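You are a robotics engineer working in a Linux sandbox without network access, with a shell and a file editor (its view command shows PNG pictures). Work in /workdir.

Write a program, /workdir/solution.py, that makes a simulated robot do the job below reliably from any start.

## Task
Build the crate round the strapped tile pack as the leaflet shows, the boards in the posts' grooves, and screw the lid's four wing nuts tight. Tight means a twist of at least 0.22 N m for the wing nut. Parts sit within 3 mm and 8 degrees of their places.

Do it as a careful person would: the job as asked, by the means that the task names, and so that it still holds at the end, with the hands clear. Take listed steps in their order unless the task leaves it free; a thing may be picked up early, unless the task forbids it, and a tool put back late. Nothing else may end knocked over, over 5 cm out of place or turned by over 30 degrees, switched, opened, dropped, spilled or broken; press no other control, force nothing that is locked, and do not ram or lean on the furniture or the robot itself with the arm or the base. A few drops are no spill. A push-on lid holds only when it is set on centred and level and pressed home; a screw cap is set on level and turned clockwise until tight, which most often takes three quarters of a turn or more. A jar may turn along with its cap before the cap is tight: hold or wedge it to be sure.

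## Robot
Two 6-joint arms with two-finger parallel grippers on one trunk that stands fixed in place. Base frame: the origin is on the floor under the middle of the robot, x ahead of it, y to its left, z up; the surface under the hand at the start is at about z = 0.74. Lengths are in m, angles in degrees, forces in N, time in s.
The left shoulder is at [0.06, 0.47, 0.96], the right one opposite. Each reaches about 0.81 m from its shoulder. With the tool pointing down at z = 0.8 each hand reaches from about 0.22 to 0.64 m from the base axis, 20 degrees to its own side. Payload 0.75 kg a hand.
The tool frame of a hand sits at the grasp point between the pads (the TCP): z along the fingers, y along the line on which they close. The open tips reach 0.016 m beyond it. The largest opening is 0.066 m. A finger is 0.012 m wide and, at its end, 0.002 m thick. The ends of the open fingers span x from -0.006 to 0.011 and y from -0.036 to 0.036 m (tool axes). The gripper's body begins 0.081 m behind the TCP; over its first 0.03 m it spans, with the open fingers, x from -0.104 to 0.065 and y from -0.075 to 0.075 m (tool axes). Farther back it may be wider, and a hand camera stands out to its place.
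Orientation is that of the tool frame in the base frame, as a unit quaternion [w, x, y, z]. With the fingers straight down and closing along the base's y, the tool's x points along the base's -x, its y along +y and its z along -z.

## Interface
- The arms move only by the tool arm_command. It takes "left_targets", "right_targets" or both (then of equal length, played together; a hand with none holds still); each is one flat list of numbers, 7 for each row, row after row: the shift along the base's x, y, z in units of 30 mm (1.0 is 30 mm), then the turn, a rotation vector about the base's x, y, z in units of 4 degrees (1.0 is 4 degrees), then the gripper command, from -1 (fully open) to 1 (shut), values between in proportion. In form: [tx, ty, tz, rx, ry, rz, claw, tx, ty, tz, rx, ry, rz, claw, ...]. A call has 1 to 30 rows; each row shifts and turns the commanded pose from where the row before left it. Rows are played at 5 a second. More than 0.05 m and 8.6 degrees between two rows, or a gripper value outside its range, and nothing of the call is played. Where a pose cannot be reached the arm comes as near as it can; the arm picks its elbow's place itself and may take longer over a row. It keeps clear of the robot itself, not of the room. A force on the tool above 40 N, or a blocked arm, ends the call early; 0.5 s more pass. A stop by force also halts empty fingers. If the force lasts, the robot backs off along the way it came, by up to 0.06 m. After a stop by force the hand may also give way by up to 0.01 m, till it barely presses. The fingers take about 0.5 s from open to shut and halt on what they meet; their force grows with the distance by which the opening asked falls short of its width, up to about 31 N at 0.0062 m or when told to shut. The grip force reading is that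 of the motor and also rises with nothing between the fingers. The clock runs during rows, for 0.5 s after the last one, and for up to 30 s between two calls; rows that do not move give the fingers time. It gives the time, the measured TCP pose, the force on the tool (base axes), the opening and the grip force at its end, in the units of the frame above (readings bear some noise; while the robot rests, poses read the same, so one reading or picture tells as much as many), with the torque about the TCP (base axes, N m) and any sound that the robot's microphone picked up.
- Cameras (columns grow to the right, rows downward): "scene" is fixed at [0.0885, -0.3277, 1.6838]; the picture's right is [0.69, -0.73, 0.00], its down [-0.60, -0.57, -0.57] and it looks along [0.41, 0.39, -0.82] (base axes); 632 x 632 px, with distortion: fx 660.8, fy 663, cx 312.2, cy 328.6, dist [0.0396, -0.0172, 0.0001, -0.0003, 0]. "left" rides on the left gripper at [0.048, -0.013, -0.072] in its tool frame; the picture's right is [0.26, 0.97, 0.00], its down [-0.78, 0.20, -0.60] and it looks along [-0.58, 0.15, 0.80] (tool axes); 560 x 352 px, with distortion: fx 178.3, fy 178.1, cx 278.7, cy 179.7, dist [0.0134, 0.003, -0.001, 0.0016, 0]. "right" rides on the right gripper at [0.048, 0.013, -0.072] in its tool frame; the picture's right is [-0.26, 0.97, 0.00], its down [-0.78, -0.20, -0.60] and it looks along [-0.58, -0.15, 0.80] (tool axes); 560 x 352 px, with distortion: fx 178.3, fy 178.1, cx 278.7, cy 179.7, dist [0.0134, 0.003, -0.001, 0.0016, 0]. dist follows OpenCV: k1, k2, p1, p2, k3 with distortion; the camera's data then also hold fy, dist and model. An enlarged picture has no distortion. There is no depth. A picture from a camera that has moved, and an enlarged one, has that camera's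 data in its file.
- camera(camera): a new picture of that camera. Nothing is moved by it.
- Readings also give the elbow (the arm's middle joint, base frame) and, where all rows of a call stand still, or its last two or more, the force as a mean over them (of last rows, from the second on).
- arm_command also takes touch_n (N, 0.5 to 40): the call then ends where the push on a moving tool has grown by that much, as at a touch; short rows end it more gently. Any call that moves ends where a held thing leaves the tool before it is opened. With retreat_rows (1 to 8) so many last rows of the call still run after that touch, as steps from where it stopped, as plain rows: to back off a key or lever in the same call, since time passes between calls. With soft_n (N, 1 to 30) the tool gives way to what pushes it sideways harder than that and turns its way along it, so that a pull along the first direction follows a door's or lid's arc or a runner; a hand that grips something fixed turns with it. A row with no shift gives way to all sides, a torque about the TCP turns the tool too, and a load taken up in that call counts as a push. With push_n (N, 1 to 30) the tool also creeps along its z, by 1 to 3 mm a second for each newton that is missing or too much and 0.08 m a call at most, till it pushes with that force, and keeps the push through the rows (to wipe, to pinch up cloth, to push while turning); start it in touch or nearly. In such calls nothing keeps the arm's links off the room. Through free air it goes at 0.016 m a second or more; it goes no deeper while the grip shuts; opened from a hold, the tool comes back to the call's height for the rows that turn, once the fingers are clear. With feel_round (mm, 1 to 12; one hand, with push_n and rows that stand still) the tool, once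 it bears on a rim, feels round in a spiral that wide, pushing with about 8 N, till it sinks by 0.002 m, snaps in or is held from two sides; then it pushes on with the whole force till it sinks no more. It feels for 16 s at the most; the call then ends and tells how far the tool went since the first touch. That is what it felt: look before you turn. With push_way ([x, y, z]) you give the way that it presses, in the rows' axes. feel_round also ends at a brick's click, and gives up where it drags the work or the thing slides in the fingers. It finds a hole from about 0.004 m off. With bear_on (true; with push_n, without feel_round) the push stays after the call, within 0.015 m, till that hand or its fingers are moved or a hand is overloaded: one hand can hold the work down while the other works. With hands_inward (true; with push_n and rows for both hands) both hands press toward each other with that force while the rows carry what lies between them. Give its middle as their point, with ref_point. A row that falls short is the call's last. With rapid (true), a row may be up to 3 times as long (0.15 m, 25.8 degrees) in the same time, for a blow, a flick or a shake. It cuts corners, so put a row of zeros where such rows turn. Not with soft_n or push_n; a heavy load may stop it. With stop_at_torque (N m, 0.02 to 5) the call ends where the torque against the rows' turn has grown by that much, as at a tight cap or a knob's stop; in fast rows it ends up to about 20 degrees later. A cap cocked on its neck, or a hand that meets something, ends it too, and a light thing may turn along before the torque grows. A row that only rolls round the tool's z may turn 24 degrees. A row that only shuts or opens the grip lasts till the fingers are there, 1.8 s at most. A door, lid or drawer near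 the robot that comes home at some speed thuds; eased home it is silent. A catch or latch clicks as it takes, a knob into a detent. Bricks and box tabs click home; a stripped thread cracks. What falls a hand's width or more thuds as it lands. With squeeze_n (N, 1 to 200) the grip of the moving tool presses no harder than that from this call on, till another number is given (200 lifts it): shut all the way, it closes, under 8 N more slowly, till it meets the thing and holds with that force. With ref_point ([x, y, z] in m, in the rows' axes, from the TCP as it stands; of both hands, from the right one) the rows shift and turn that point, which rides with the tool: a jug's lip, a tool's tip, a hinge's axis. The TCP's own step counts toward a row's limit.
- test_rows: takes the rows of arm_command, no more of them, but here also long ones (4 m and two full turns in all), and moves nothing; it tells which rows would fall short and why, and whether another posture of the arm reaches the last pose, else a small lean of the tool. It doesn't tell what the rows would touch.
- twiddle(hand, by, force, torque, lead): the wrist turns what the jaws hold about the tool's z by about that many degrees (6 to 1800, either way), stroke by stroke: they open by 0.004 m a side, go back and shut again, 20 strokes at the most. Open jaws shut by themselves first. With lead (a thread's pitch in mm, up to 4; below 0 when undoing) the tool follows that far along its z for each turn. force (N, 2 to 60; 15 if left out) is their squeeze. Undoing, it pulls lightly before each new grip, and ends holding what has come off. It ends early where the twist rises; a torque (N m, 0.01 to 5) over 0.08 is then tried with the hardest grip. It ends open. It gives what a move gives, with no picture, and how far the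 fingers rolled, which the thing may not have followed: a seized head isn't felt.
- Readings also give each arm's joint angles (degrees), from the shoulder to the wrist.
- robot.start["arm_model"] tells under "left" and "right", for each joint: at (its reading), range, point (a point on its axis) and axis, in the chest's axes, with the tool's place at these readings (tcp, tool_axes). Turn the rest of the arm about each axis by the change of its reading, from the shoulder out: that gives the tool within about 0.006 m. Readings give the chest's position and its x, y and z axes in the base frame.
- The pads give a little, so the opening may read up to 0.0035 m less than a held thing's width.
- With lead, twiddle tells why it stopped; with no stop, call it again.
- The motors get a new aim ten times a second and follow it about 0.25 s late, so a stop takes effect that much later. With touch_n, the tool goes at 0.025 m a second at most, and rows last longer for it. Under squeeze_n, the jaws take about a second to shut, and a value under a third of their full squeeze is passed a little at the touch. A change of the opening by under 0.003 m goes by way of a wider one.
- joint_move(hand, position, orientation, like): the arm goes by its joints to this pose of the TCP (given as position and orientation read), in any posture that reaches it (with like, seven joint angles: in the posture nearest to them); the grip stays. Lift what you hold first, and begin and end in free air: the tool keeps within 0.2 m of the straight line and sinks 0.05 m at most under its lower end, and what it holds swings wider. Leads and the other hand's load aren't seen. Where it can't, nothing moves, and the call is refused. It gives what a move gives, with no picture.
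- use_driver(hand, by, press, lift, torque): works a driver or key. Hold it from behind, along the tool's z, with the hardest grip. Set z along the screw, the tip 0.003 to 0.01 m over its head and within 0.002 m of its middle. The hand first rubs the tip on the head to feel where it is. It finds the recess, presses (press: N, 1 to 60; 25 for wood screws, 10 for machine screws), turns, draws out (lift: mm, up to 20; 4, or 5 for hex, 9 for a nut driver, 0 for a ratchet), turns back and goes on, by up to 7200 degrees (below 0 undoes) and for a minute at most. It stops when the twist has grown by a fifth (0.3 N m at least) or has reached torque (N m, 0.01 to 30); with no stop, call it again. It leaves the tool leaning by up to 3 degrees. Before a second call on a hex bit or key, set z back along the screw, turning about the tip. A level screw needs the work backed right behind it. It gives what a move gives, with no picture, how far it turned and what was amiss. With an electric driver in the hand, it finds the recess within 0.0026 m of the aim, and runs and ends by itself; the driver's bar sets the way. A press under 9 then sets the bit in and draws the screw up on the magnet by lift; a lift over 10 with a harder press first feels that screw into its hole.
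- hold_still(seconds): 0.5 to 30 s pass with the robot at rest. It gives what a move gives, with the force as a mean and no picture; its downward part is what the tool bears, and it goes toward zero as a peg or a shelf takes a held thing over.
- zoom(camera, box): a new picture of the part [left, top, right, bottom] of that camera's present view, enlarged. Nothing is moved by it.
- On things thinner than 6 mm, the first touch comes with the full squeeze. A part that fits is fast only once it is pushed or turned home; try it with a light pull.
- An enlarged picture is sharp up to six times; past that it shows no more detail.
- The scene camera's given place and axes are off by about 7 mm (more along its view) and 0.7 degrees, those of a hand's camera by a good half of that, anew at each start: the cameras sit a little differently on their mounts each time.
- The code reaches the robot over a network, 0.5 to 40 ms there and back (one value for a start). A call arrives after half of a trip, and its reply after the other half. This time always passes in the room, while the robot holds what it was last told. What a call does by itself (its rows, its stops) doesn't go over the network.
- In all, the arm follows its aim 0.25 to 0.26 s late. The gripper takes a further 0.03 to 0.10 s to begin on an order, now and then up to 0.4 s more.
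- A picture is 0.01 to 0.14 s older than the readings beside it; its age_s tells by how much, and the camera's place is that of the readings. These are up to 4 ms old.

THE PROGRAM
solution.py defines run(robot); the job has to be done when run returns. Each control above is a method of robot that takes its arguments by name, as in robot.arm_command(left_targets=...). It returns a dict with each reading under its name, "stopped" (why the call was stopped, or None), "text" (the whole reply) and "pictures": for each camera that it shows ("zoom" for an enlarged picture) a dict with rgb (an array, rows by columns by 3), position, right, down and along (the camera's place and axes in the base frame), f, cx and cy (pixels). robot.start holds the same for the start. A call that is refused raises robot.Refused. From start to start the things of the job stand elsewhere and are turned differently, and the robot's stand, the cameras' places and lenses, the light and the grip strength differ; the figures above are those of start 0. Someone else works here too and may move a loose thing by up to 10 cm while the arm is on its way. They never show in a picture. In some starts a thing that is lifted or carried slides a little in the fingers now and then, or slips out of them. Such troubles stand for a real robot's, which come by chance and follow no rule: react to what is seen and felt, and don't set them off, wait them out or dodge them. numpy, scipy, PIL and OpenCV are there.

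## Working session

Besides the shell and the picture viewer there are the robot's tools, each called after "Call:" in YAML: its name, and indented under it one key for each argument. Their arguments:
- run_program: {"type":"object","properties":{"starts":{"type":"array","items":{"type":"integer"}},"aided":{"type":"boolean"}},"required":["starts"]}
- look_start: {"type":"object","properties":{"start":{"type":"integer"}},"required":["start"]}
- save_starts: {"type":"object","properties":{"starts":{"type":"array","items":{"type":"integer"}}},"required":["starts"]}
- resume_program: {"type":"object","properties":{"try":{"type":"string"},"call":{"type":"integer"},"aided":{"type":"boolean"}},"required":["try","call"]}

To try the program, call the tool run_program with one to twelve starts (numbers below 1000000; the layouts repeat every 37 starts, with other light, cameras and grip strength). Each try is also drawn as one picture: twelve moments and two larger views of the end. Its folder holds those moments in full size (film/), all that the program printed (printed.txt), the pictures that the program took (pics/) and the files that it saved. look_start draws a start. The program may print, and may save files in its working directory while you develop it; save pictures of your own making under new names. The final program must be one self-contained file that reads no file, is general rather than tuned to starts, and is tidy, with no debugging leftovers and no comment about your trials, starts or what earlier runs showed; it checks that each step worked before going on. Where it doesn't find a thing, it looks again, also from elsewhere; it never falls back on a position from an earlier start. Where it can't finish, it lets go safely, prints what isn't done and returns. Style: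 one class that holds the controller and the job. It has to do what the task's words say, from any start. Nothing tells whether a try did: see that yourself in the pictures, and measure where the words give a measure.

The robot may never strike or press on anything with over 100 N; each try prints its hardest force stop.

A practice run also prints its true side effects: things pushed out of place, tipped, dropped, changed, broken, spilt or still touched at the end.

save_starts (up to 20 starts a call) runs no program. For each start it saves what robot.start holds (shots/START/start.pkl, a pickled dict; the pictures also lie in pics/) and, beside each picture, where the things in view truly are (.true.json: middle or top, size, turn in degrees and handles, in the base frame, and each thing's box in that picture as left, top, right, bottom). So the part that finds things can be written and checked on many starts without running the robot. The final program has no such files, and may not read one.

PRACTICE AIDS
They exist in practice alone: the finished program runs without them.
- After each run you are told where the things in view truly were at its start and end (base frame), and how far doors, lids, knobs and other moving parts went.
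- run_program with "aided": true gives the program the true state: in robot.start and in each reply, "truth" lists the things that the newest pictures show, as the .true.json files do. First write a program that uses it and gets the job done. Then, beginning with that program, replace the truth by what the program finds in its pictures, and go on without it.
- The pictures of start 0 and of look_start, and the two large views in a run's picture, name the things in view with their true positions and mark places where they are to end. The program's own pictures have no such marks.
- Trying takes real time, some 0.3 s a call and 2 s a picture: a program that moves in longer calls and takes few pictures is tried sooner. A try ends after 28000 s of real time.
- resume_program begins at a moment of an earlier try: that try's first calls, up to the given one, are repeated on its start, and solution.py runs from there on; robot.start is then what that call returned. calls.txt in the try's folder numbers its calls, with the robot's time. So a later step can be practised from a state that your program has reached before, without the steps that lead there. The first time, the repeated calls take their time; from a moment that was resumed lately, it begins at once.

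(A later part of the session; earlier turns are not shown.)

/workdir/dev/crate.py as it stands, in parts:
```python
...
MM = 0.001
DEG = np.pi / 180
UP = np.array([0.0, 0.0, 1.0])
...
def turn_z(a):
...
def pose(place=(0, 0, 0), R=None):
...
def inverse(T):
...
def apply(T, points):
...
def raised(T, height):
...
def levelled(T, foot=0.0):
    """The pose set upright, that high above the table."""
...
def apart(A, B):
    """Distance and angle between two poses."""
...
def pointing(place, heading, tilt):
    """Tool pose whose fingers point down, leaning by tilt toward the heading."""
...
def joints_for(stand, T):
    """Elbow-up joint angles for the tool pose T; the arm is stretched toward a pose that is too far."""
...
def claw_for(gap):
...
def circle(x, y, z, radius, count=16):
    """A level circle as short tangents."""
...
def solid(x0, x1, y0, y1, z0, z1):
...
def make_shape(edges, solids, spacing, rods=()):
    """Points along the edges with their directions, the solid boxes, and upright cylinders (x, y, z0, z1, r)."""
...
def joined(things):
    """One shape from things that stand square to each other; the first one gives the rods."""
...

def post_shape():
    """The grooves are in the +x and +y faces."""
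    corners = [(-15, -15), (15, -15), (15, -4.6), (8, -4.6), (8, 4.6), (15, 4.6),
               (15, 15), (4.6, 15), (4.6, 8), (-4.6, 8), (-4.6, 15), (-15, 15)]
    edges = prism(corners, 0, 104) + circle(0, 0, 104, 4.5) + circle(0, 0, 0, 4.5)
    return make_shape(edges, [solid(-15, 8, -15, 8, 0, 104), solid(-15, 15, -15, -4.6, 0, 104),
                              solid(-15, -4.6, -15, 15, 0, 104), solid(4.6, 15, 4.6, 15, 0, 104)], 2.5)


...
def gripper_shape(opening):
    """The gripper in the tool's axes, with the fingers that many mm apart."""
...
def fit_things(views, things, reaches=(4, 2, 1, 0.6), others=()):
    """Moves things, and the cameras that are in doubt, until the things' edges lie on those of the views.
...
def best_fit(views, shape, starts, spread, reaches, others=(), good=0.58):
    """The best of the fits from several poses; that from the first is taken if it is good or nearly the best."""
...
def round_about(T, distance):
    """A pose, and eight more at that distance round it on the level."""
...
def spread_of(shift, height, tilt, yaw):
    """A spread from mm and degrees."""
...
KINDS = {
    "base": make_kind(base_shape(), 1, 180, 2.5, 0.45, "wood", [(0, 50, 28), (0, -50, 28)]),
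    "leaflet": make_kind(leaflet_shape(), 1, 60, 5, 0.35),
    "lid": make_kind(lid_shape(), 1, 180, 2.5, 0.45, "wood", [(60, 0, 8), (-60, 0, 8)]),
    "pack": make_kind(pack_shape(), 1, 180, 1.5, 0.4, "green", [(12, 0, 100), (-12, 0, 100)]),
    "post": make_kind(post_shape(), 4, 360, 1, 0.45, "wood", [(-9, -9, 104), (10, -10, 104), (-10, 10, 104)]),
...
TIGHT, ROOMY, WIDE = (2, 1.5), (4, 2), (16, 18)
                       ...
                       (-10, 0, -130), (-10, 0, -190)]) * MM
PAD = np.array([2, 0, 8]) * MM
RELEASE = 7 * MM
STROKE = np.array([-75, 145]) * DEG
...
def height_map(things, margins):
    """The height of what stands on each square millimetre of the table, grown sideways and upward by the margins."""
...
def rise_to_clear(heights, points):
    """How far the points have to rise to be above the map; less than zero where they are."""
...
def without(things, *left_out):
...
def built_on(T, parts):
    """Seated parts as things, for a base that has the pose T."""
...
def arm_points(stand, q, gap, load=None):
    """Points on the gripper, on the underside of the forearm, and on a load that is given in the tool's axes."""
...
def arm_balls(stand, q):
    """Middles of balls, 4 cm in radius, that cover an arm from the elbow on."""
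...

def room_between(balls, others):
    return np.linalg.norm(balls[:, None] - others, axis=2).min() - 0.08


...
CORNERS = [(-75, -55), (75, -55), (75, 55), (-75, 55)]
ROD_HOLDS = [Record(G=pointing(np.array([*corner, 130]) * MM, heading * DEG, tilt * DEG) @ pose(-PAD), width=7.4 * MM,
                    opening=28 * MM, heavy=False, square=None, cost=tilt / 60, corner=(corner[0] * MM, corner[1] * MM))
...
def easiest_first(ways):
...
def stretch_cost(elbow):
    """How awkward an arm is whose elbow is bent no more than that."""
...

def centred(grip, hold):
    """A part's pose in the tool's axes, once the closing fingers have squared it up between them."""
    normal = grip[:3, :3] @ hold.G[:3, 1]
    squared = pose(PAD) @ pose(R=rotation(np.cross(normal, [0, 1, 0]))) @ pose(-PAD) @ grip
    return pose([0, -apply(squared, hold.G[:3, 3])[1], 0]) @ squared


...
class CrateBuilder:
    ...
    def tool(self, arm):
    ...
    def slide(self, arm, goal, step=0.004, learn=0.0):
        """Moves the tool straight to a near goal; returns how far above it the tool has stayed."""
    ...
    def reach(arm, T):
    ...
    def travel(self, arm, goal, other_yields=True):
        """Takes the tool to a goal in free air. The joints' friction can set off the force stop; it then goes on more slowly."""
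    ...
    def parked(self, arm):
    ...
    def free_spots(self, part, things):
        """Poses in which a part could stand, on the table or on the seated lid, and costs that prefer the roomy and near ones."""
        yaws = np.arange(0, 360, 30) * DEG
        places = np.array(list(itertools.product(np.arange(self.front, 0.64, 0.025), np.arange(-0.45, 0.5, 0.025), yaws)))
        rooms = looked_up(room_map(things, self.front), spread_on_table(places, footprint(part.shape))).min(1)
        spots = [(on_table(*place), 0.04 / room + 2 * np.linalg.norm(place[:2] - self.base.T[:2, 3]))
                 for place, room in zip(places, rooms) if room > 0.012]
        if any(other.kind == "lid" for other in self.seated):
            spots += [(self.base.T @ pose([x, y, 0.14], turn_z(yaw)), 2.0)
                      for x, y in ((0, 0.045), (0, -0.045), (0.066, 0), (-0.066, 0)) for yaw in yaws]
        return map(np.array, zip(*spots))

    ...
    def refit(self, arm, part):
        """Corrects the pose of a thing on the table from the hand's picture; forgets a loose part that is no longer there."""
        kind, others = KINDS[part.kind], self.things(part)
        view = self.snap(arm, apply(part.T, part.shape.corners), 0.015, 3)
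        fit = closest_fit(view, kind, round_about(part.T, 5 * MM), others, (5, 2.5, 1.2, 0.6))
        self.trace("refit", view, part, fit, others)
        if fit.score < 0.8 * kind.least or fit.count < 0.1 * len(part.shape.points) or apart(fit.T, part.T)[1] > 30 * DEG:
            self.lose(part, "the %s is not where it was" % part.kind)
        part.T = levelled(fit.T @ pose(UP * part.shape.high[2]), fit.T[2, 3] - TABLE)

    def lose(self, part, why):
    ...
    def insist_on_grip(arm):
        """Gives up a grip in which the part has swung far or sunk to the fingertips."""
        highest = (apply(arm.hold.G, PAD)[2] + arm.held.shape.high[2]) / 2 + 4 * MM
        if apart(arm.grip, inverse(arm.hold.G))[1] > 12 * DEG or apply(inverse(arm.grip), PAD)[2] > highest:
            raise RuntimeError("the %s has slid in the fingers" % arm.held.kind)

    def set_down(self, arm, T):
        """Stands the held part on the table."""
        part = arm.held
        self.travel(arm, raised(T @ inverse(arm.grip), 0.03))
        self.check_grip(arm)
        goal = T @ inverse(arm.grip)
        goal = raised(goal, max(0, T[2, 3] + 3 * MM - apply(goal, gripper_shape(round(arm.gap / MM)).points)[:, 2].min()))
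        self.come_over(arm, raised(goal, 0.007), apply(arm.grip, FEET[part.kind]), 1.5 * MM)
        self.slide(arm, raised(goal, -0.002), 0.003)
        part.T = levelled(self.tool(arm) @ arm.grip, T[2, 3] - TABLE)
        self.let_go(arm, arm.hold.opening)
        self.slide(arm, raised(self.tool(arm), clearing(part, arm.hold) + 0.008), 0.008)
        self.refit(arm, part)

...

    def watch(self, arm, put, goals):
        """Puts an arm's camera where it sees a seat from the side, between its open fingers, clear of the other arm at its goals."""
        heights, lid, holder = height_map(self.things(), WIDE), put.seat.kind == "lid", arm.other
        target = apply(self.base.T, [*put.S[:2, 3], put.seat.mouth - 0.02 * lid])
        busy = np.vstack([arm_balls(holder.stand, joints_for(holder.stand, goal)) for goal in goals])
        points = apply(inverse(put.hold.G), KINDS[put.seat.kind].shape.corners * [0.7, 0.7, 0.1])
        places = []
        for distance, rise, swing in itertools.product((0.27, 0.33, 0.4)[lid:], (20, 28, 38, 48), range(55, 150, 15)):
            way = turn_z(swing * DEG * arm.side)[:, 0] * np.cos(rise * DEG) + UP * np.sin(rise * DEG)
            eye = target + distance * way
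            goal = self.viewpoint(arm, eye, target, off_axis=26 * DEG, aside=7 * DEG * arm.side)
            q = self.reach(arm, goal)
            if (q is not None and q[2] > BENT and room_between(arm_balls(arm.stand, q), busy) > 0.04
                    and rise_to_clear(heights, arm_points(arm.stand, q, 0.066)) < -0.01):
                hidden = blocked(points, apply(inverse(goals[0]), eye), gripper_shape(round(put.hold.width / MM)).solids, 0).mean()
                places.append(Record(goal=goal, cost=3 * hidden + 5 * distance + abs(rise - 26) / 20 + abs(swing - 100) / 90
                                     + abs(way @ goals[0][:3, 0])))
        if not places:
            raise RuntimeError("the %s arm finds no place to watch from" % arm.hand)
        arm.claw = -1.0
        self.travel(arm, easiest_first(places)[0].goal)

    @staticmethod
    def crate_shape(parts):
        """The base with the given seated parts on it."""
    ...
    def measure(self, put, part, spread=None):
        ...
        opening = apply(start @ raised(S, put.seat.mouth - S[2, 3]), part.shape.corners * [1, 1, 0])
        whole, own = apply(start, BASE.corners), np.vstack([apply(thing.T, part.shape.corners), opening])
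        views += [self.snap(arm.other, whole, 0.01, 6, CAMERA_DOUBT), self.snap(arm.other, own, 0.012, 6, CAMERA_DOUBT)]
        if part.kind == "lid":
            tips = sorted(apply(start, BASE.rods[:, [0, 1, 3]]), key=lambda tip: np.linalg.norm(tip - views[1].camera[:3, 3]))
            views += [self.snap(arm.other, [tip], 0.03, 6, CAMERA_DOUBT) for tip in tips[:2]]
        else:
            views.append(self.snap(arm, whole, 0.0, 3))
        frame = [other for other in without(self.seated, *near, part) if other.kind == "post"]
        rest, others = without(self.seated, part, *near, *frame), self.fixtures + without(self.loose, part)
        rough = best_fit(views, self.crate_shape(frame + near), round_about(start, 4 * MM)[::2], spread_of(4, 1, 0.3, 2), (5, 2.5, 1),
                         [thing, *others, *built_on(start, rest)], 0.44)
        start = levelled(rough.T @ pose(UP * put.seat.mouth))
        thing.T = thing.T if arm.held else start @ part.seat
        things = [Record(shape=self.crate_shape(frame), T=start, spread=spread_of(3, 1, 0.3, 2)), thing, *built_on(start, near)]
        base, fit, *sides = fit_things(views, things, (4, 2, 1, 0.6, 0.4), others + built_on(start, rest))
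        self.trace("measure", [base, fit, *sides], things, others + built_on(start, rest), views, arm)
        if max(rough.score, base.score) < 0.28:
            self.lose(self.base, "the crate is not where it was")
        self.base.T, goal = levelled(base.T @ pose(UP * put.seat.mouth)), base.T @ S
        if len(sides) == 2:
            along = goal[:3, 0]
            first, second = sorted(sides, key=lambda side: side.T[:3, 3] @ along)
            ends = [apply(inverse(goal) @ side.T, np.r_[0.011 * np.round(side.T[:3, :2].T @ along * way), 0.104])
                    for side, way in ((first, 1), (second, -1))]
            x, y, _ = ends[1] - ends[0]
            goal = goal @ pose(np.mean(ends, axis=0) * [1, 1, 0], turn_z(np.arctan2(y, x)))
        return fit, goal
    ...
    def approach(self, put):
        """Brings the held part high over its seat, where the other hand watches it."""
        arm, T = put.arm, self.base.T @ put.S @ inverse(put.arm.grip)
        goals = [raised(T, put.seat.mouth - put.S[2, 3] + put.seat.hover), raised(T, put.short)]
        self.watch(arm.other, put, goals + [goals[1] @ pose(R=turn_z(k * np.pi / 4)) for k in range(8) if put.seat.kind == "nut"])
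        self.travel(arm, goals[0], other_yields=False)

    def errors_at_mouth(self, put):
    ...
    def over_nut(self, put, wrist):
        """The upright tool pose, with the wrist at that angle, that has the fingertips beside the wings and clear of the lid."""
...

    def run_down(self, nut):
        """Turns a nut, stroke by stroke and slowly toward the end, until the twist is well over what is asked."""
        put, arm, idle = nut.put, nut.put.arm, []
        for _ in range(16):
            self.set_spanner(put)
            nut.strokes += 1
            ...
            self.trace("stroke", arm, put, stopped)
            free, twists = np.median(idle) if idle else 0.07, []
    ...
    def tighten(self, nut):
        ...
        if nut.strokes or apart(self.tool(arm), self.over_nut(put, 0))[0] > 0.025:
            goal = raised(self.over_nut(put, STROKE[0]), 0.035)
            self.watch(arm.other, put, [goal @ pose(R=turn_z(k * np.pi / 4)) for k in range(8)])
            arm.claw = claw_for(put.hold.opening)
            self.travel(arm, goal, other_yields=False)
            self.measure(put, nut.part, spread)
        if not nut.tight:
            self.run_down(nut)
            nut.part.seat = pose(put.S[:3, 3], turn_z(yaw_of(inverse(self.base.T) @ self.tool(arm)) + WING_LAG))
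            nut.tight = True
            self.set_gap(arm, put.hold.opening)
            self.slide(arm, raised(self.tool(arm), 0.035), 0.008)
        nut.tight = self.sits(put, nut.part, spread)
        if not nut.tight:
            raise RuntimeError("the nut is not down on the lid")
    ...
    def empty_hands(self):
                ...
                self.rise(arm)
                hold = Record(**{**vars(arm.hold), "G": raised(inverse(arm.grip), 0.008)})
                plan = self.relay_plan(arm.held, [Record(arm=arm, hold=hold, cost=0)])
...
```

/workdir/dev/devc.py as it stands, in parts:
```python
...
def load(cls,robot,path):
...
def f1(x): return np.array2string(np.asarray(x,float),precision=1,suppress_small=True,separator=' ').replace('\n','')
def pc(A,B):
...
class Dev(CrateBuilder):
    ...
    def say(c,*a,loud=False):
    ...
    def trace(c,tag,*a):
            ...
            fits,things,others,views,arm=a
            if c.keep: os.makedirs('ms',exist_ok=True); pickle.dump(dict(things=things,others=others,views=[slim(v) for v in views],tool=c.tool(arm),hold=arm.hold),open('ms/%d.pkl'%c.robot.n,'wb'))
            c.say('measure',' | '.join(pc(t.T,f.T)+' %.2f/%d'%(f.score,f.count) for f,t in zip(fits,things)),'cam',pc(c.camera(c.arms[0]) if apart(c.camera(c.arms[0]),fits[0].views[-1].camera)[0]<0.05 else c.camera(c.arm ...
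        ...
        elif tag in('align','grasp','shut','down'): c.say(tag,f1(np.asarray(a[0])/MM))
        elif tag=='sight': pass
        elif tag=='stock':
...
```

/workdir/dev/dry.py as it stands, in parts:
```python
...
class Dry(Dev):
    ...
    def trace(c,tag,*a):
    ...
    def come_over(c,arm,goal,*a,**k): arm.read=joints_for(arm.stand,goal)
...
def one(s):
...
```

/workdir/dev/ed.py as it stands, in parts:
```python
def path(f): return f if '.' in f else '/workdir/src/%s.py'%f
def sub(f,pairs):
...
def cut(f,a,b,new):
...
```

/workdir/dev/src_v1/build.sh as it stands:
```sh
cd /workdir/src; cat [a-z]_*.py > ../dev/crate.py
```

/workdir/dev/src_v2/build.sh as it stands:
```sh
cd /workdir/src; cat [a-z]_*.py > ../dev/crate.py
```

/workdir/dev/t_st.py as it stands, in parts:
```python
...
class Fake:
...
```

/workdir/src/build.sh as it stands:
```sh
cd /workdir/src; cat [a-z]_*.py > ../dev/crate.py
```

```bash
cd /workdir/runs; grep -c "crate is not to be seen" 04*/log.txt | grep -v ":0"; grep -h -B8 -m1 "crate is not to be seen" 04*/log.txt | cut -c1-200; grep "stopped on its way" 04[2-4]*/log.txt | cut -c1-220;  grep -c " stopped stopped.*force" 044*/log.txt
```

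```text
042_start1/log.txt:1
042_start11/log.txt:4
042_start14/log.txt:4
042_start26/log.txt:1
042_start3/log.txt:4
1336 1567s stroke [-4.9  0.9 19.4] q5 144 twist 0.03 gap 25.5 
1340 1576s stroke [-4.1  0.3 18.6] q5 145 twist 0.02 gap 25.7 
1344 1584s stroke [-4.2  0.3 18.5] q5 145 twist 0.08 gap 25.7 
1348 1592s stopped stopped in row 6 (right hand): the torque grew by the amount asked; the commanded pose is now the measured one
1348 1592s stroke [ 2.  -0.6 28.9] q5 13 twist -0.04 gap 25.9 stopped in row 6 (right hand): the torque grew by the amount asked; the commanded pose is now the measured one
1349 1596s tight 0.4774362510120795 0.04541242495297656
1356 1605s measure [0.7 0.7 0.3][-0.2  0.1  0.8] 0.04/1580 | [ 2.2 -0.5 -0.1][ 0. -0.  3.] 0.09/474 | [ 2.8  1.1 -0.1][ 0.6 -0.6 -0.9] 0.06/917 cam [0. 0. 0.][0. 0. 0.]
1356 1605s TROUBLE the crate is not where it was ['<lambda>', 'fill_seat', 'screw_on', 'measure', 'lose']
1372 1650s TROUBLE the crate is not to be seen ['search', 'find_crate']
--
795 997s stroke [ 0.9 -2.8 24.8] q5 145 twist 0.10 gap 26.2 
799 1005s stroke [ 0.  -3.1 23.5] q5 145 twist 0.01 gap 25.8 
803 1014s stroke [ 0.9 -2.7 23.9] q5 145 twist 0.12 gap 26.1 
807 1022s stopped stopped in row 5 (right hand): the torque grew by the amount asked; the commanded pose is now the measured one
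807 1022s stroke [ 1.  -3.1 22.8] q5 11 twist -0.06 gap 25.9 stopped in row 5 (right hand): the torque grew by the amount asked; the commanded pose is now the measured one
808 1027s tight 0.6313772310904255 0.07951819039180806
815 1035s measure [-0.1  1.9 -0.5][-0.1  0.1  1.6] 0.06/279 | [-2.7 -1.4  0.3][-0.4  0.4  2. ] 0.40/480 | [ 0.3 -1.5  1.3][-0.6 -0.5 -0.9] 0.09/656 cam [0. 0. 0.][0. 0. 0.]
815 1035s TROUBLE the crate is not where it was ['<lambda>', 'fill_seat', 'screw_on', 'measure', 'lose']
830 1070s TROUBLE the crate is not to be seen ['search', 'find_crate']
--
785 1006s TROUBLE the crate is not where it was ['<lambda>', 'fill_seat', 'enter', 'measure', 'lose']
788 1014s grip right [-0.4  0.3 -0.4][ 0.5  0.  -0.1] 0.53/0.39/115
790 1017s   over [[1.5 1.9 0.6]] [-0.5  0.1 -0.2]
791 1019s   over [[-1.6 -0.8 -4.2]] [ 0.6  0.1 -0.1]
792 1021s   over [[-1.8 -1.1 -1.1]] [ 0.4 -0.1  0.1]
793 1023s   over [[ 1.1 -2.1  0.3]] [0.1 0.  0.1]
794 1024s   over [[-0.8  0.1 -1.7]] [0.2 0.  0.1]
798 1029s refit nut [0.2 0.5 0.3][ 0.1  0.2 -0.7] 0.49/0.37/142
811 1061s TROUBLE the crate is not to be seen ['search', 'find_crate']
--
1100 1432s grip right [-0.3 -0.2  0.3][-0.5  0.  -0. ] 0.50/0.43/111
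1103 1432s measure [-0.1 -0.6 -0.5][ 0.1 -0.1  1.8] 0.09/653 | [-0.4 -0.2  0.2][-0.3  0.1 -0. ] 0.47/232 | [ 0.2  0.1 -0.9][ 0.5  0.3 -0.2] 0.05/708 cam [0. 0. 0.][0. 0. 0.]
1103 1432s TROUBLE the crate is not where it was ['<lambda>', 'fill_seat', 'enter', 'measure', 'lose']
1105 1436s grip right [-0.2  0.6 -0.7][ 1.4  0.  -0. ] 0.49/0.43/111
1107 1439s   over [[-0.   1.5 -4.5]] [ 0.1 -0.1  0.3]
1108 1441s   over [[ 0.5 -1.6  0.9]] [ 0.   0.3 -0.2]
1109 1442s   over [[ 0.4 -1.6 -0.5]] [-0.   0.4 -0.2]
1113 1447s refit nut [-0.1 -0.3  1.1][ 0.3  0.2 -1. ] 0.52/0.34/144
1127 1485s TROUBLE the crate is not to be seen ['search', 'find_crate']
--
890 1134s stroke [-0.1  0.4 37.1] q5 145 twist 0.00 gap 25.8 
894 1143s stroke [-0.6 -0.5 36.7] q5 145 twist 0.03 gap 25.8 
898 1152s stopped stopped in row 8 (right hand): the torque grew by the amount asked; the commanded pose is now the measured one
898 1152s stroke [-0.4 -2.6 28.8] q5 49 twist -0.04 gap 25.9 stopped in row 8 (right hand): the torque grew by the amount asked; the commanded pose is now the measured one
899 1155s tight 0.53265202564743 0.05980225639805134
906 1163s measure [-1.9  3.2  1.2][ 0.   0.1 -0.7] 0.08/394 | [ 0.  -2.4  1.4][-0.3  0.2  4.7] 0.41/502 | [-0.1 -0.6 -0.7][-0.3  0.1  0.3] 0.05/625 cam [0. 0. 0.][0. 0. 0.]
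906 1163s TROUBLE the crate is not where it was ['<lambda>', 'fill_seat', 'screw_on', 'measure', 'lose']
916 1185s refit base [ 18.9 131.2   2.4][  0.3  -0.3 -17. ] 0.25/0.04/1540
921 1199s TROUBLE the crate is not to be seen ['search', 'find_crate']
042_start15/log.txt:237 293s TROUBLE the left arm was stopped on its way ['<lambda>', 'fill_seat', 'approach', 'travel']
042_start15/log.txt:327 425s TROUBLE the left arm was stopped on its way ['<lambda>', 'fill_seat', 'approach', 'travel']
042_start15/log.txt:351 463s TROUBLE the left arm was stopped on its way ['<lambda>', 'fill_seat', 'approach', 'travel']
042_start15/log.txt:355 468s TROUBLE the left arm was stopped on its way ['empty_hands', 'set_down', 'travel']
042_start15/log.txt:380 509s TROUBLE the left arm was stopped on its way ['<lambda>', 'fill_seat', 'approach', 'travel']
042_start26/log.txt:401 479s TROUBLE the left arm was stopped on its way ['<lambda>', 'fill_seat', 'approach', 'travel']
042_start26/log.txt:405 484s TROUBLE the left arm was stopped on its way ['empty_hands', 'set_down', 'travel']
042_start26/log.txt:1082 1402s TROUBLE the right arm was stopped on its way ['<lambda>', 'fill_seat', 'pick', 'hover', 'travel']
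042_start4/log.txt:674 887s TROUBLE the right arm was stopped on its way ['<lambda>', 'fill_seat', 'approach', 'travel']
042_start7/log.txt:360 468s TROUBLE the right arm was stopped on its way ['<lambda>', 'fill_seat', 'approach', 'travel']
044_start18/log.txt:0
044_start19/log.txt:0
044_start21/log.txt:0
044_start22/log.txt:0
044_start23/log.txt:1
044_start24/log.txt:0
044_start27/log.txt:0
044_start28/log.txt:0
```

```bash
cd /workdir/runs/044_start21; awk '$1>=1125 && $1<=1260' log.txt | grep -v "  over" | cut -c1-200 | head -70
```

```text
1125 1524s grip left [ 0.2  0.  -0. ][0.3 0.  0. ] 0.55/0.44/115
1128 1524s measure [-0.4  0.8 -0.4][ 0.  -0.4  0. ] 0.49/564 | [ 0.2 -0.2 -0.4][ 0.1 -0.   0.1] 0.55/446 | [-0.   0.2  0.7][-0.   0.1 -0.1] 0.71/669 cam [0. 0. 0.][0. 0. 0.]
1128 1524s align [[-3.7 -0.6 18.2]]
1132 1530s grip left [0.2 0.2 0.4][-0.2  0.   0. ] 0.55/0.42/115
1135 1530s measure [-1.1  1.2 -1.2][-0.3  0.6  0.5] 0.46/531 | [ 0.3 -0.3 -0.6][-0.1  0.   0.1] 0.55/450 | [0.1 0.2 1.3][-0.1  0.2 -0.2] 0.68/657 cam [0. 0. 0.][0. 0. 0.]
1135 1530s align [[1.7 0.3 4.8]]
1138 1534s grip left [0.2 0.3 0.5][0.1 0.  0. ] 0.58/0.45/115
1141 1534s measure [-0.5  1.2 -1.4][-0.2  0.4  0.5] 0.46/536 | [ 0.2 -0.2 -0.3][-0.   0.   0.1] 0.57/446 | [0.  0.5 1.2][-0.3  0.4 -0.2] 0.68/665 cam [0. 0. 0.][0. 0. 0.]
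1141 1534s align [[ 0.  -0.   5.9]]
1143 1537s grip left [0.1 0.1 2.3][ 1.5 -0.  -0. ] 0.34/0.24/115
1146 1537s measure [-0.4  1.  -1.8][-0.4  0.4  0.5] 0.47/522 | [ 0.1 -0.8 -1.1][-1.3 -0.1 -0.1] 0.38/446 | [0.1 0.4 0.6][-0.1  0.5 -0.2] 0.67/659 cam [0. 0. 0.][0. 0. 0.]
1146 1537s align [[-1.6  0.9  1.8]]
1152 1546s grip left [0.2 0.3 1.3][-0.8 -0.  -0.1] 0.37/0.33/115
1155 1546s measure [-0.5  1.3 -1.9][-0.4  0.4  0.6] 0.46/530 | [ 0.1 -0.6 -1.2][-0.2 -0.1 -0.1] 0.41/446 | [0.2 0.2 0.6][-0.1  0.5 -0.1] 0.69/661 cam [0. 0. 0.][0. 0. 0.]
1155 1546s align [[ 1.  -0.   5.1]]
1158 1557s grip left [ 0.2 -0.1  1.7][-1.1  0.   0. ] 0.55/0.40/115
1161 1557s measure [-0.9  1.  -1.8][-0.4  0.5  0.5] 0.47/511 | [ 0.2 -0.2 -0.4][-0.2  0.1  0.1] 0.54/446 | [0.1 0.4 0.7][-0.2  0.3 -0.2] 0.67/639 cam [0. 0. 0.][0. 0. 0.]
1161 1557s align [[ 1.3  1.  -0.9]]
1165 1562s grip left [0.2 0.3 0.4][0.5 0.  0. ] 0.55/0.43/115
1168 1562s measure [-0.4  1.2 -1.1][-0.2  0.4  0.5] 0.46/529 | [ 0.2 -0.  -0.1][-0.1  0.1  0.1] 0.54/446 | [-0.1  0.7  1.4][-0.3  0.4 -0.3] 0.67/665 cam [0. 0. 0.][0. 0. 0.]
1168 1562s align [[0.5 0.  4.6]]
1171 1573s grip left [ 0.2 -0.1  0.3][-0.4  0.   0. ] 0.56/0.46/115
1174 1573s measure [-0.8  1.  -1.4][-0.3  0.5  0.6] 0.47/507 | [ 0.2 -0.2 -0.3][-0.2  0.   0.1] 0.55/446 | [0.  0.5 1. ][-0.2  0.3 -0.2] 0.67/641 cam [0. 0. 0.][0. 0. 0.]
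1174 1573s align [[ 1.4  0.9 -1. ]]
1180 1582s grip left [0.2 0.2 0.1][0.8 0.  0. ] 0.56/0.51/115
1183 1582s measure [-0.3  0.9 -1. ][-0.3  0.4  0.6] 0.46/526 | [ 0.2 -0.1 -0.2][-0.  0.  0.] 0.56/446 | [-0.1  0.7  1.5][-0.2  0.6 -0.3] 0.68/672 cam [0. 0. 0.][0. 0. 0.]
1183 1582s align [[-0.8  1.1  4.7]]
1186 1593s grip left [ 0.2 -0.   1.1][-0.1  0.   0. ] 0.56/0.44/115
1189 1593s measure [-1.   1.1 -1.9][-0.4  0.5  0.6] 0.46/504 | [ 0.2 -0.3 -0.5][-0.4  0.1  0.1] 0.55/446 | [0.2 0.3 0.7][-0.1  0.4 -0.2] 0.68/638 cam [0. 0. 0.][0. 0. 0.]
1189 1593s align [[ 1.3  1.  -1. ]]
1194 1600s grip left [0.2 0.3 0.5][0.6 0.  0. ] 0.55/0.47/115
1197 1600s measure [-0.4  1.  -1.1][-0.2  0.4  0.5] 0.47/522 | [ 0.1 -0.1 -0.1][-0.1  0.   0.1] 0.56/446 | [-0.1  0.8  1.5][-0.3  0.5 -0.3] 0.68/666 cam [0. 0. 0.][0. 0. 0.]
1197 1600s align [[0.1 0.1 4.3]]
1200 1610s grip left [ 0.2 -0.5  2.9][-1.4  0.1  0.1] 0.57/0.47/107
1203 1610s measure [-0.4  1.1 -1.2][-0.3  0.4  0.5] 0.46/513 | [0.1 0.2 0.4][0.2 0.1 0.1] 0.56/418 | [-0.1  0.7  1.5][-0.3  0.5 -0.3] 0.67/644 cam [0. 0. 0.][0. 0. 0.]
1203 1610s align [[-0.8 -0.2  2.7]]
1206 1621s grip left [ 0.1 -0.   0.2][-0.1  0.   0. ] 0.54/0.48/107
1209 1621s measure [-0.8  1.2 -1.8][-0.4  0.5  0.5] 0.46/514 | [ 0.2 -0.3 -0.5][-0.4  0.1  0.1] 0.56/418 | [0.1 0.3 0.8][-0.1  0.4 -0.2] 0.67/647 cam [0. 0. 0.][0. 0. 0.]
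1209 1621s align [[-1.7  0.9  2.8]]
1212 1632s grip left [0.1 0.1 0.6][-0.4  0.  -0. ] 0.55/0.49/107
1215 1632s measure [-0.4  1.1 -1.4][-0.3  0.4  0.5] 0.47/511 | [ 0.1 -0.2 -0.3][-0.4  0.   0. ] 0.56/418 | [0.  0.6 1.3][-0.2  0.5 -0.3] 0.67/645 cam [0. 0. 0.][0. 0. 0.]
1215 1632s align [[-1.  -0.2  2.6]]
1218 1642s grip left [0.1 0.4 0.8][0.8 0.  0. ] 0.51/0.46/107
1221 1642s measure [-0.4  1.1 -1.4][-0.3  0.4  0.5] 0.47/513 | [ 0.1 -0.4 -0.5][-0.8  0.   0. ] 0.56/418 | [-0.1  0.7  1.3][-0.2  0.4 -0.3] 0.67/647 cam [0. 0. 0.][0. 0. 0.]
1221 1642s align [[-1.1 -0.3  2.7]]
1224 1652s grip left [ 0.1 -0.1  0.7][-0.6  0.   0. ] 0.56/0.47/107
1227 1652s measure [-0.5  1.1 -1.5][-0.3  0.4  0.5] 0.47/505 | [ 0.1 -0.  -0.1][0. 0. 0.] 0.56/418 | [-0.   0.6  1.1][-0.2  0.4 -0.2] 0.66/629 cam [0. 0. 0.][0. 0. 0.]
1227 1652s align [[ 1.5  1.  -0.9]]
1233 1662s grip left [0.1 0.2 0.2][0.9 0.  0. ] 0.55/0.51/107
1236 1662s measure [-0.7  1.1 -1.4][-0.4  0.5  0.6] 0.46/524 | [ 0.2 -0.3 -0.6][-0.2  0.   0. ] 0.57/418 | [0.1 0.3 1.1][-0.2  0.4 -0.2] 0.67/651 cam [0. 0. 0.][0. 0. 0.]
1236 1662s align [[-0.   1.3  4.8]]
1239 1672s grip left [0.1 0.2 1.6][-0.3  0.   0. ] 0.58/0.51/103
1242 1672s measure [-0.5  1.2 -1.6][-0.3  0.5  0.5] 0.45/516 | [ 0.2 -0.1 -0.2][-0.1  0.1  0. ] 0.57/402 | [-0.   0.6  1.3][-0.2  0.4 -0.2] 0.67/622 cam [0. 0. 0.][0. 0. 0.]
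1242 1672s align [[ 1.5  1.2 -0.6]]
1244 1676s TROUBLE the nut does not go in ['<lambda>', 'fill_seat', 'enter']
1248 1690s grip left [ 0.3 -0.5 -0.6][-1.   0.1  0.1] 0.48/0.40/103
1254 1697s refit nut [-0.2 -0.4  0.5][-0.  -0.1  0.1] 0.31/0.27/142
1254 1697s PLAN nut left tilt 0 [-75.  55. 140.] from [379.9 248.7] short 0 cost 2.2
1257 1700s refit nut [0.1 0.7 0.9][-0.  -0.   0.2] 0.40/0.31/142
1260 1703s refit nut [-0.2 -0.2  0.3][-0.2 -0.  -0.2] 0.38/0.29/141
```

```bash
cd /workdir/dev; grep -h TROUBLE ../runs/044_start21/log.txt | cut -c1-150; ls ../runs/044_start21/ck | sort -n | tail -2; cat > t_e.py <<'E'
from devc import *
from t_st import Fake
import glob
f=sorted(glob.glob('../runs/044_start21/ck/*.pkl'),key=lambda f:int(os.path.basename(f)[:-4]))[-1]
c=load(Dev,Fake(),f); arm=c.arms[0]
print(pc(inverse(arm.hold.G),arm.grip), arm.gap)
G=inverse(arm.grip); print(G, apply(G,gripper_shape(round(arm.gap/MM)).points)[:,2].min(), apply(G,gripper_shape(52).points)[:,2].min())
E
python3 t_e.py; tail -32 ../runs/044_start21/log.txt | grep -v over | cut -c1-150; cat ed.py
```

```text
638 810s TROUBLE the short board has slid in the fingers ['<lambda>', 'fill_seat', 'enter', 'insist_on_grip']
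1100 1482s TROUBLE the nut has slid in the fingers ['<lambda>', 'fill_seat', 'enter', 'insist_on_grip']
1244 1676s TROUBLE the nut does not go in ['<lambda>', 'fill_seat', 'enter']
1385 1869s TROUBLE the nut does not go in ['<lambda>', 'fill_seat', 'enter']
1386 1870s TROUBLE there is no room to put the nut down ['empty_hands']
1386 1870s TROUBLE there is no room to put the nut down ['empty_hands']
1386 1870s TROUBLE there is no room to put the nut down ['empty_hands']
1386 1870s TROUBLE there is no room to put the nut down ['empty_hands']
1386 1870s TROUBLE there is no room to put the nut down ['empty_hands']
1386 1870s TROUBLE there is no room to put the nut down ['empty_hands']
1386 1870s TROUBLE there is no room to put the nut down ['empty_hands']
1254.pkl
1386.pkl
[ 0.2 -0.1 12.9][-5.4 -0.1 -0.1] 0.0339
[[-0.    1.   -0.   -0.  ]
 [ 1.    0.    0.09 -0.  ]
 [ 0.09 -0.   -1.    0.01]
 [ 0.    0.    0.    1.  ]] -0.008404304625077385 -0.00842476997327764
1349 1812s align [[-1.3  1.8  3.4]]
1354 1820s grip left [0.2 0.2 0.3][0.1 0.  0. ] 0.59/0.51/107
1357 1820s measure [-0.2  1.3 -1.6][-0.3  0.3  0.4] 0.45/544 | [ 0.2 -0.  -0.1][-0.1  0.   0. ] 0.58/418 | [-0.   0.6  1.4][-0.2  0.5 -0.3] 0.66/608 c
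1357 1820s align [[ 0.4 -0.5  4.3]]
1360 1830s grip left [0.1 0.2 1. ][-0.5  0.   0. ] 0.56/0.51/103
1363 1830s measure [ 0.   1.3 -1.9][-0.3  0.3  0.4] 0.47/537 | [ 0.2 -0.6 -0.8][-1.1  0.   0. ] 0.57/406 | [-0.2  0.8  1.4][-0.2  0.4 -0.2] 0.67/602 c
1363 1830s align [[-1.3  1.3  3.5]]
1366 1841s grip left [0.2 0.1 2.4][-1.7 -0.  -0. ] 0.51/0.44/105
1369 1841s measure [ 0.2  1.6 -2. ][-0.3  0.1  0.4] 0.45/538 | [ 0.4 -1.  -1.6][-1.8 -0.1 -0.1] 0.52/414 | [0.1 0.5 1.2][-0.3  0.6 -0.3] 0.67/600 cam 
1369 1841s align [[-2.2  0.5  3.5]]
1372 1851s grip left [0.4 0.1 3.9][-0.3 -0.1 -0.1] 0.43/0.29/105
1375 1851s measure [ 0.1  1.4 -1.8][-0.3  0.2  0.4] 0.48/530 | [ 0.2 -0.  -0.4][ 0.8 -0.1 -0.1] 0.45/406 | [0.1 0.7 1.3][-0.3  0.6 -0.3] 0.69/580 cam 
1375 1851s align [[0.8 1.2 0.7]]
1380 1859s grip left [0.4 0.3 0.8][-0.3 -0.  -0. ] 0.44/0.35/105
1383 1859s measure [ 0.1  1.5 -1.5][-0.2  0.2  0.4] 0.46/546 | [ 0.2 -0.2 -0.9][ 0.7 -0.1 -0.1] 0.45/406 | [0.1 0.6 1.6][-0.3  0.7 -0.3] 0.67/593 cam 
1383 1859s align [[-0.3 -0.1  5. ]]
1385 1869s TROUBLE the nut does not go in ['<lambda>', 'fill_seat', 'enter']
1386 1870s TROUBLE there is no room to put the nut down ['empty_hands']
1386 1870s TROUBLE there is no room to put the nut down ['empty_hands']
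1386 1870s TROUBLE there is no room to put the nut down ['empty_hands']
1386 1870s TROUBLE there is no room to put the nut down ['empty_hands']
1386 1870s TROUBLE there is no room to put the nut down ['empty_hands']
1386 1870s TROUBLE there is no room to put the nut down ['empty_hands']
1386 1870s TROUBLE there is no room to put the nut down ['empty_hands']
1386 1870s seated 16 cpu 186
def path(f): return f if '.' in f else '/workdir/src/%s.py'%f
def sub(f,pairs):
    f=path(f); s=open(f).read()
    for a,b in pairs:
        assert a in s,(f,a)
        s=s.replace(a,b)
    open(f,'w').write(s)
def cut(f,a,b,new):
    f=path(f); s=open(f).read(); i=s.index(a); j=len(s) if b is None else s.index(b,i)
    open(f,'w').write(s[:i]+new+s[j:])
```

```bash
cd /workdir/dev; cat > e1.py <<'E'
from ed import *
sub('b_shapes',[('''def post_shape():''','''def rod_end_shape(x, y):
    """The end of one of the base's rods, which stands out above the lid."""
    return make_shape(circle(x, y, 151, 3, 24), [solid(x - 2.6, x + 2.6, y - 2.6, y + 2.6, 140, 150.9)], 1, [(x, y, 140, 149.5, 3.7)])


def post_shape():''')])
sub('d_room',[('''ROD_HOLDS = [''','''LID_SPOTS = np.array([(0, 45, 140), (0, -45, 140), (66, 0, 140), (-66, 0, 140)]) * MM
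ROD_HOLDS = ['''),
('''def centred(grip, hold):''','''def standing_hold(arm):
    """The tool's pose in the axes of its part, raised where the fingertips would reach below the part's foot."""
    G = inverse(arm.grip)
    return raised(G, max(0, 3 * MM - apply(G, gripper_shape(round(arm.gap / MM)).points)[:, 2].min()))


def centred(grip, hold):''')])
sub('g_handle',[('''            spots += [(self.base.T @ pose([x, y, 0.14], turn_z(yaw)), 2.0)
                      for x, y in ((0, 0.045), (0, -0.045), (0.066, 0), (-0.066, 0)) for yaw in yaws]
''','''            spots += [(self.base.T @ pose(spot, turn_z(yaw)), 2.0) for spot in LID_SPOTS for yaw in yaws]
'''),
('''        if fit.score < 0.8 * kind.least or fit.count''','''        least = kind.least * (0.4 if fit.weakest > 0.08 else 0.8)
        if fit.score < least or fit.count'''),
('''        """Gives up a grip in which the part has swung far or sunk to the fingertips."""
        highest = (apply(arm.hold.G, PAD)[2] + arm.held.shape.high[2]) / 2 + 4 * MM
        if apart(arm.grip, inverse(arm.hold.G))[1] > 12 * DEG or apply(inverse(arm.grip), PAD)[2] > highest:
''','''        """Gives up a grip in which the part has swung far, been pushed up or sunk to the fingertips."""
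        meant, held_at = apply(arm.hold.G, PAD)[2], apply(inverse(arm.grip), PAD)[2]
        highest = (meant + arm.held.shape.high[2]) / 2 + 4 * MM
        if apart(arm.grip, inverse(arm.hold.G))[1] > 12 * DEG or not meant / 2 < held_at < highest:
'''),
('''        goal = T @ inverse(arm.grip)
        goal = raised(goal, max(0, T[2, 3] + 3 * MM - apply(goal, gripper_shape(round(arm.gap / MM)).points)[:, 2].min()))
''','''        goal = T @ standing_hold(arm)
'''),
('''    def watch(self, arm, put, goals):
        """Puts an arm's camera where it sees a seat from the side, between its open fingers, clear of the other arm at its goals."""
        heights, lid, holder = height_map(self.things(), WIDE), put.seat.kind == "lid", arm.other
        target = apply(self.base.T, [*put.S[:2, 3], put.seat.mouth - 0.02 * lid])
        busy = np.vstack([arm_balls(holder.stand, joints_for(holder.stand, goal)) for goal in goals])
''','''    def watching_pose(self, put, goals):
        """Where the free hand's camera sees a seat from the side, between its open fingers, clear of the other arm at its goals."""
        arm, heights, lid = put.arm.other, height_map(self.things(), WIDE), put.seat.kind == "lid"
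        target, busy = apply(self.base.T, [*put.S[:2, 3], put.seat.mouth - 0.02 * lid]), swept_balls(put.arm, goals)
'''),
('''        arm.claw = -1.0
        self.travel(arm, easiest_first(places)[0].goal)
''','''        return easiest_first(places)[0].goal

    def attend(self, put, high, low):
        """Takes the working arm to the high pose over a seat, and the other one to where it watches the way down to the low one."""
        turns = range(8 if put.seat.kind == "nut" else 1)
        watcher, goal = put.arm.other, self.watching_pose(put, [high] + [low @ pose(R=turn_z(k * np.pi / 4)) for k in turns])
        watcher.claw = -1.0
        self.travel(watcher, goal)
        self.travel(put.arm, high)
        if self.parked(watcher):
            self.travel(watcher, goal, other_yields=False)
'''),
('''        arm, T = put.arm, self.base.T @ put.S @ inverse(put.arm.grip)
        goals = [raised(T, put.seat.mouth - put.S[2, 3] + put.seat.hover), raised(T, put.short)]
        self.watch(arm.other, put, goals + [goals[1] @ pose(R=turn_z(k * np.pi / 4)) for k in range(8) if put.seat.kind == "nut"])
        self.travel(arm, goals[0], other_yields=False)
''','''        T = self.base.T @ put.S @ inverse(put.arm.grip)
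        self.attend(put, raised(T, put.seat.mouth - put.S[2, 3] + put.seat.hover), raised(T, put.short))
'''),
])
cut('g_handle','''        frame = [other for other in without(self.seated, *near, part)''','''        self.base.T, goal = levelled''','''        nut = part.kind == "nut"
        frame = [] if nut else [other for other in without(self.seated, *near, part) if other.kind == "post"]
        rest, others = without(self.seated, part, *near, *frame), self.fixtures + without(self.loose, part)
        rough = best_fit(views, joined(built_on(pose(), near)) if nut else self.crate_shape(frame + near), round_about(start, 4 * MM)[::2],
                         spread_of(4, 1 + nut, 0.3, 2), (5, 2.5, 1), [thing, *others, *built_on(start, rest)], 0.44)
        if nut:
            anchor = Record(shape=rod_end_shape(*S[:2, 3] / MM), T=rough.T, spread=spread_of(0.8, 0.25, 0.02, 0.02))
        else:
            anchor = Record(shape=self.crate_shape(frame), T=levelled(rough.T @ pose(UP * put.seat.mouth)), spread=spread_of(3, 1, 0.3, 2))
        thing.T = thing.T if arm.held else anchor.T @ part.seat
        things = [anchor, thing, *built_on(anchor.T, near)]
        base, fit, *sides = fit_things(views, things, (4, 2, 1, 0.6, 0.4), others + built_on(anchor.T, rest))
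        self.trace("measure", [base, fit, *sides], things, others + built_on(anchor.T, rest), views, arm)
        if max(rough.score, 0 if nut else base.score) < 0.25:
            self.lose(self.base, "the crate is not where it was")
''')
sub('d_room',[('''def room_between(''','''def swept_balls(arm, goals):
    return np.vstack([arm_balls(arm.stand, joints_for(arm.stand, goal)) for goal in goals])


def room_between(''')])
sub('h_job',[('''    def run_down(self, nut):''','''    def hold_crate(self, put):
        """Presses on the lid with the free hand's fingertips, so that the crate does not turn along with the nut."""
        arm, heights, places = put.arm.other, height_map(self.things(), WIDE), []
        busy = swept_balls(put.arm, [self.over_nut(put, wrist) for wrist in np.linspace(*STROKE, 8)])
        nuts = [part for part in self.things() if part.shape is KINDS["nut"].shape]
        rods = Record(shape=joined([Record(shape=rod_end_shape(*corner), T=pose()) for corner in CORNERS]), T=self.base.T)
        for spot, heading, tilt in itertools.product(LID_SPOTS, range(0, 360, 15), (20, 35, 50)):
            goal = pointing(apply(self.base.T, spot), heading * DEG, tilt * DEG) @ pose(-FINGERTIP)
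            q = self.reach(arm, goal)
            room = -1 if q is None else room_between(arm_balls(arm.stand, q), busy)
            if room > 0.025 and rise_to_clear(heights, arm_points(arm.stand, q, 0)) < 0:
                places.append(Record(goal=goal, cost=stretch_cost(q[2]) + 0.1 / room + (q[3] / (70 * DEG)) ** 2))
        for place in easiest_first(places)[:1]:
            arm.claw = claw_for(4 * MM)
            self.travel(arm, raised(place.goal, 0.04), other_yields=False)
            self.come_over(arm, raised(place.goal, 0.008), tolerance=3 * MM, tries=2)
            self.slide(arm, raised(place.goal, -0.012), 0.003)
            self.trace("hold", arm, place)

    def run_down(self, nut):'''),
('''            goal = raised(self.over_nut(put, STROKE[0]), 0.035)
            self.watch(arm.other, put, [goal @ pose(R=turn_z(k * np.pi / 4)) for k in range(8)])
            arm.claw = claw_for(put.hold.opening)
            self.travel(arm, goal, other_yields=False)
''','''            arm.claw = claw_for(put.hold.opening)
            self.attend(put, *(raised(self.over_nut(put, STROKE[0]), height) for height in (0.035, 0)))
'''),
('''            self.run_down(nut)
''','''            self.hold_crate(put)
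            self.run_down(nut)
'''),
('''            self.slide(arm, raised(self.tool(arm), 0.035), 0.008)
''','''            self.slide(arm, raised(self.tool(arm), 0.035), 0.008)
            self.attend(put, self.tool(arm), self.tool(arm))
'''),
('''"G": raised(inverse(arm.grip), 0.008)''','''"G": raised(standing_hold(arm), 0.008)'''),
])
sub('h_job',[('''        arm, heights, places = put.arm.other, height_map(self.things(), WIDE), []
''','''        arm, heights, places = put.arm.other, raised_map, []
'''.replace('raised_map','height_map(self.things(), (8, -3))')),
('''        nuts = [part for part in self.things() if part.shape is KINDS["nut"].shape]
        rods = Record(shape=joined([Record(shape=rod_end_shape(*corner), T=pose()) for corner in CORNERS]), T=self.base.T)
''','')])
sub('d_room',[('''PAD = np.array([2, 0, 8]) * MM
''','''PAD, FINGERTIP = np.array([2, 0, 8]) * MM, np.array([8, 0, 16]) * MM
''')])
sub('devc.py',[('''        elif tag=='sight': pass''','''        elif tag=='hold':
            arm,pl=a; c.say('hold',arm.hand,pc(pl.goal,c.tool(arm)),'dz %.1f'%((c.tool(arm)-pl.goal)[2,3]/MM),'F',c.robot.last[arm.hand+'_contact_force'],'cost %.1f'%pl.cost,f1(apply(inverse(c.base.T)@pl.goal,FINGERTIP)/MM),'tilt %.0f'%(np.arccos(-pl.goal[2,2])/DEG))
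        elif tag=='sight': pass'''),
("if c.keep: os","if c.keep or fits[1].shape.high[2]<0.035: os")])
E
python3 e1.py && sh ../src/build.sh; grep -n "watch\|keep" dry.py; cat dry.py
```

```text
from t_st import *
class Dry(Dev):
    pics=False
    def trace(c,tag,*a):
        if tag=='plan':
            p=a[0]; T=c.base.T@p.put.S@p.put.hold.G; e=p.put.seat.mouth-p.put.S[2,3]+p.put.seat.hover
            q=joints_for(p.put.arm.stand,raised(T,e))[2]/DEG; qt=joints_for(p.take.arm.stand,raised(p.part.T@p.take.hold.G,0.045))[2]/DEG
            c.out.append('%s%s%d%s'%(p.part.kind[:2],p.put.arm.hand[0].upper(),p.put.hold.tilt,('(q%.0f)'%q if q<42 else '')+('(t%.0f)'%qt if qt<42 else '')+('(as)' if p.take.hold.square else '')))
        elif tag=='relay':
            p=a[0]; qt=joints_for(p.take.arm.stand,raised(p.part.T@p.take.hold.G,0.045))[2]/DEG; qs=joints_for(p.take.arm.stand,raised(p.T@(p.take.hold.square or p.take.hold).G,0.045))[2]/DEG
            c.out.append('r:%s%s%d%s'%(p.part.kind[:2],p.take.arm.hand[0].upper(),p.take.hold.tilt,('(t%.0f)'%qt if qt<42 else '')+('(s%.0f)'%qs if qs<42 else '')+('^' if p.T[2,3]>0.8 else '')+('(as)' if p.take.hold.square else '')))
        elif tag=='trouble':
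            import traceback; c.out.append('TROUBLE[%s %s]'%(a[0],[f.name for f in traceback.extract_tb(a[0].__traceback__)][2:]))
    def follow(c,*ps,**k):
        for a,p in ps:
            if len(p)>2: c.minq=min(c.minq,min(q[2] for q in p)/DEG)
            a.read=p[-1]-a.offsets; a.gap=(1-a.claw)*0.033 if a.claw<1 else a.gap
    def renew_aim(c,arm): arm.aim_known=True
    def come_over(c,arm,goal,*a,**k): arm.read=joints_for(arm.stand,goal)
    def set_gap(c,arm,gap,**k): arm.claw=claw_for(gap); arm.gap=gap
    def roll(c,arm,angle,*a,**k): arm.read[5]+=angle
    def refit(c,arm,part): pass
    def check_grip(c,arm): pass
    def grasp(c,arm,part,hold):
        arm.read=joints_for(arm.stand,part.T@hold.G); arm.gap=hold.width; arm.claw=1; return inverse((hold.square or hold).G)
    def enter(c,put):
        goal=c.base.T@put.S; put.arm.read=joints_for(put.arm.stand,raised(goal,put.seat.mouth-put.S[2,3]-0.003)@put.hold.G); return goal
    def errors_at_mouth(c,put): return Record(inside=True),None
    def sits(c,*a): return True
    def run_down(c,nut): nut.put.arm.read=joints_for(nut.put.arm.stand,c.over_nut(nut.put,0))
    def prepare(c):
        for a in c.arms: a.read=joints_for(a.stand,c.parking_pose(a))
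    def survey(c): pass
    def find_front(c): pass
def one(s):
    c=make(s); c.__class__=Dry; c.out=[]; c.minq=99; rng=np.random.default_rng(s+int(os.environ.get('SEED',0)))
    for k,r in (('lid',0.13),('post',0.05),('short board',0.07),('nut',0.05)):
      while c.missing(k):
        T=on_table(rng.uniform(c.front+0.04,0.66),rng.uniform(-0.52,-0.02),rng.uniform(0,6))
        if looked_up(room_map(c.things(),c.front),T[:3,3])>r: c.loose.append(Record(kind=k,shape=KINDS[k].shape,T=T))
    if not c.all_found(): return '%d incomplete %s'%(s,[k for k in HOLDS if c.missing(k)])
    t=time.time(); c.build(); return '%d n%d minq %.0f %.0fs '%(s,len(c.seated),c.minq,time.time()-t)+' '.join(c.out)
if __name__=='__main__':
    import multiprocessing as mp
    with mp.Pool(2) as p:
        for o in p.imap(one,map(int,sys.argv[1:])): print(o,flush=True)
```

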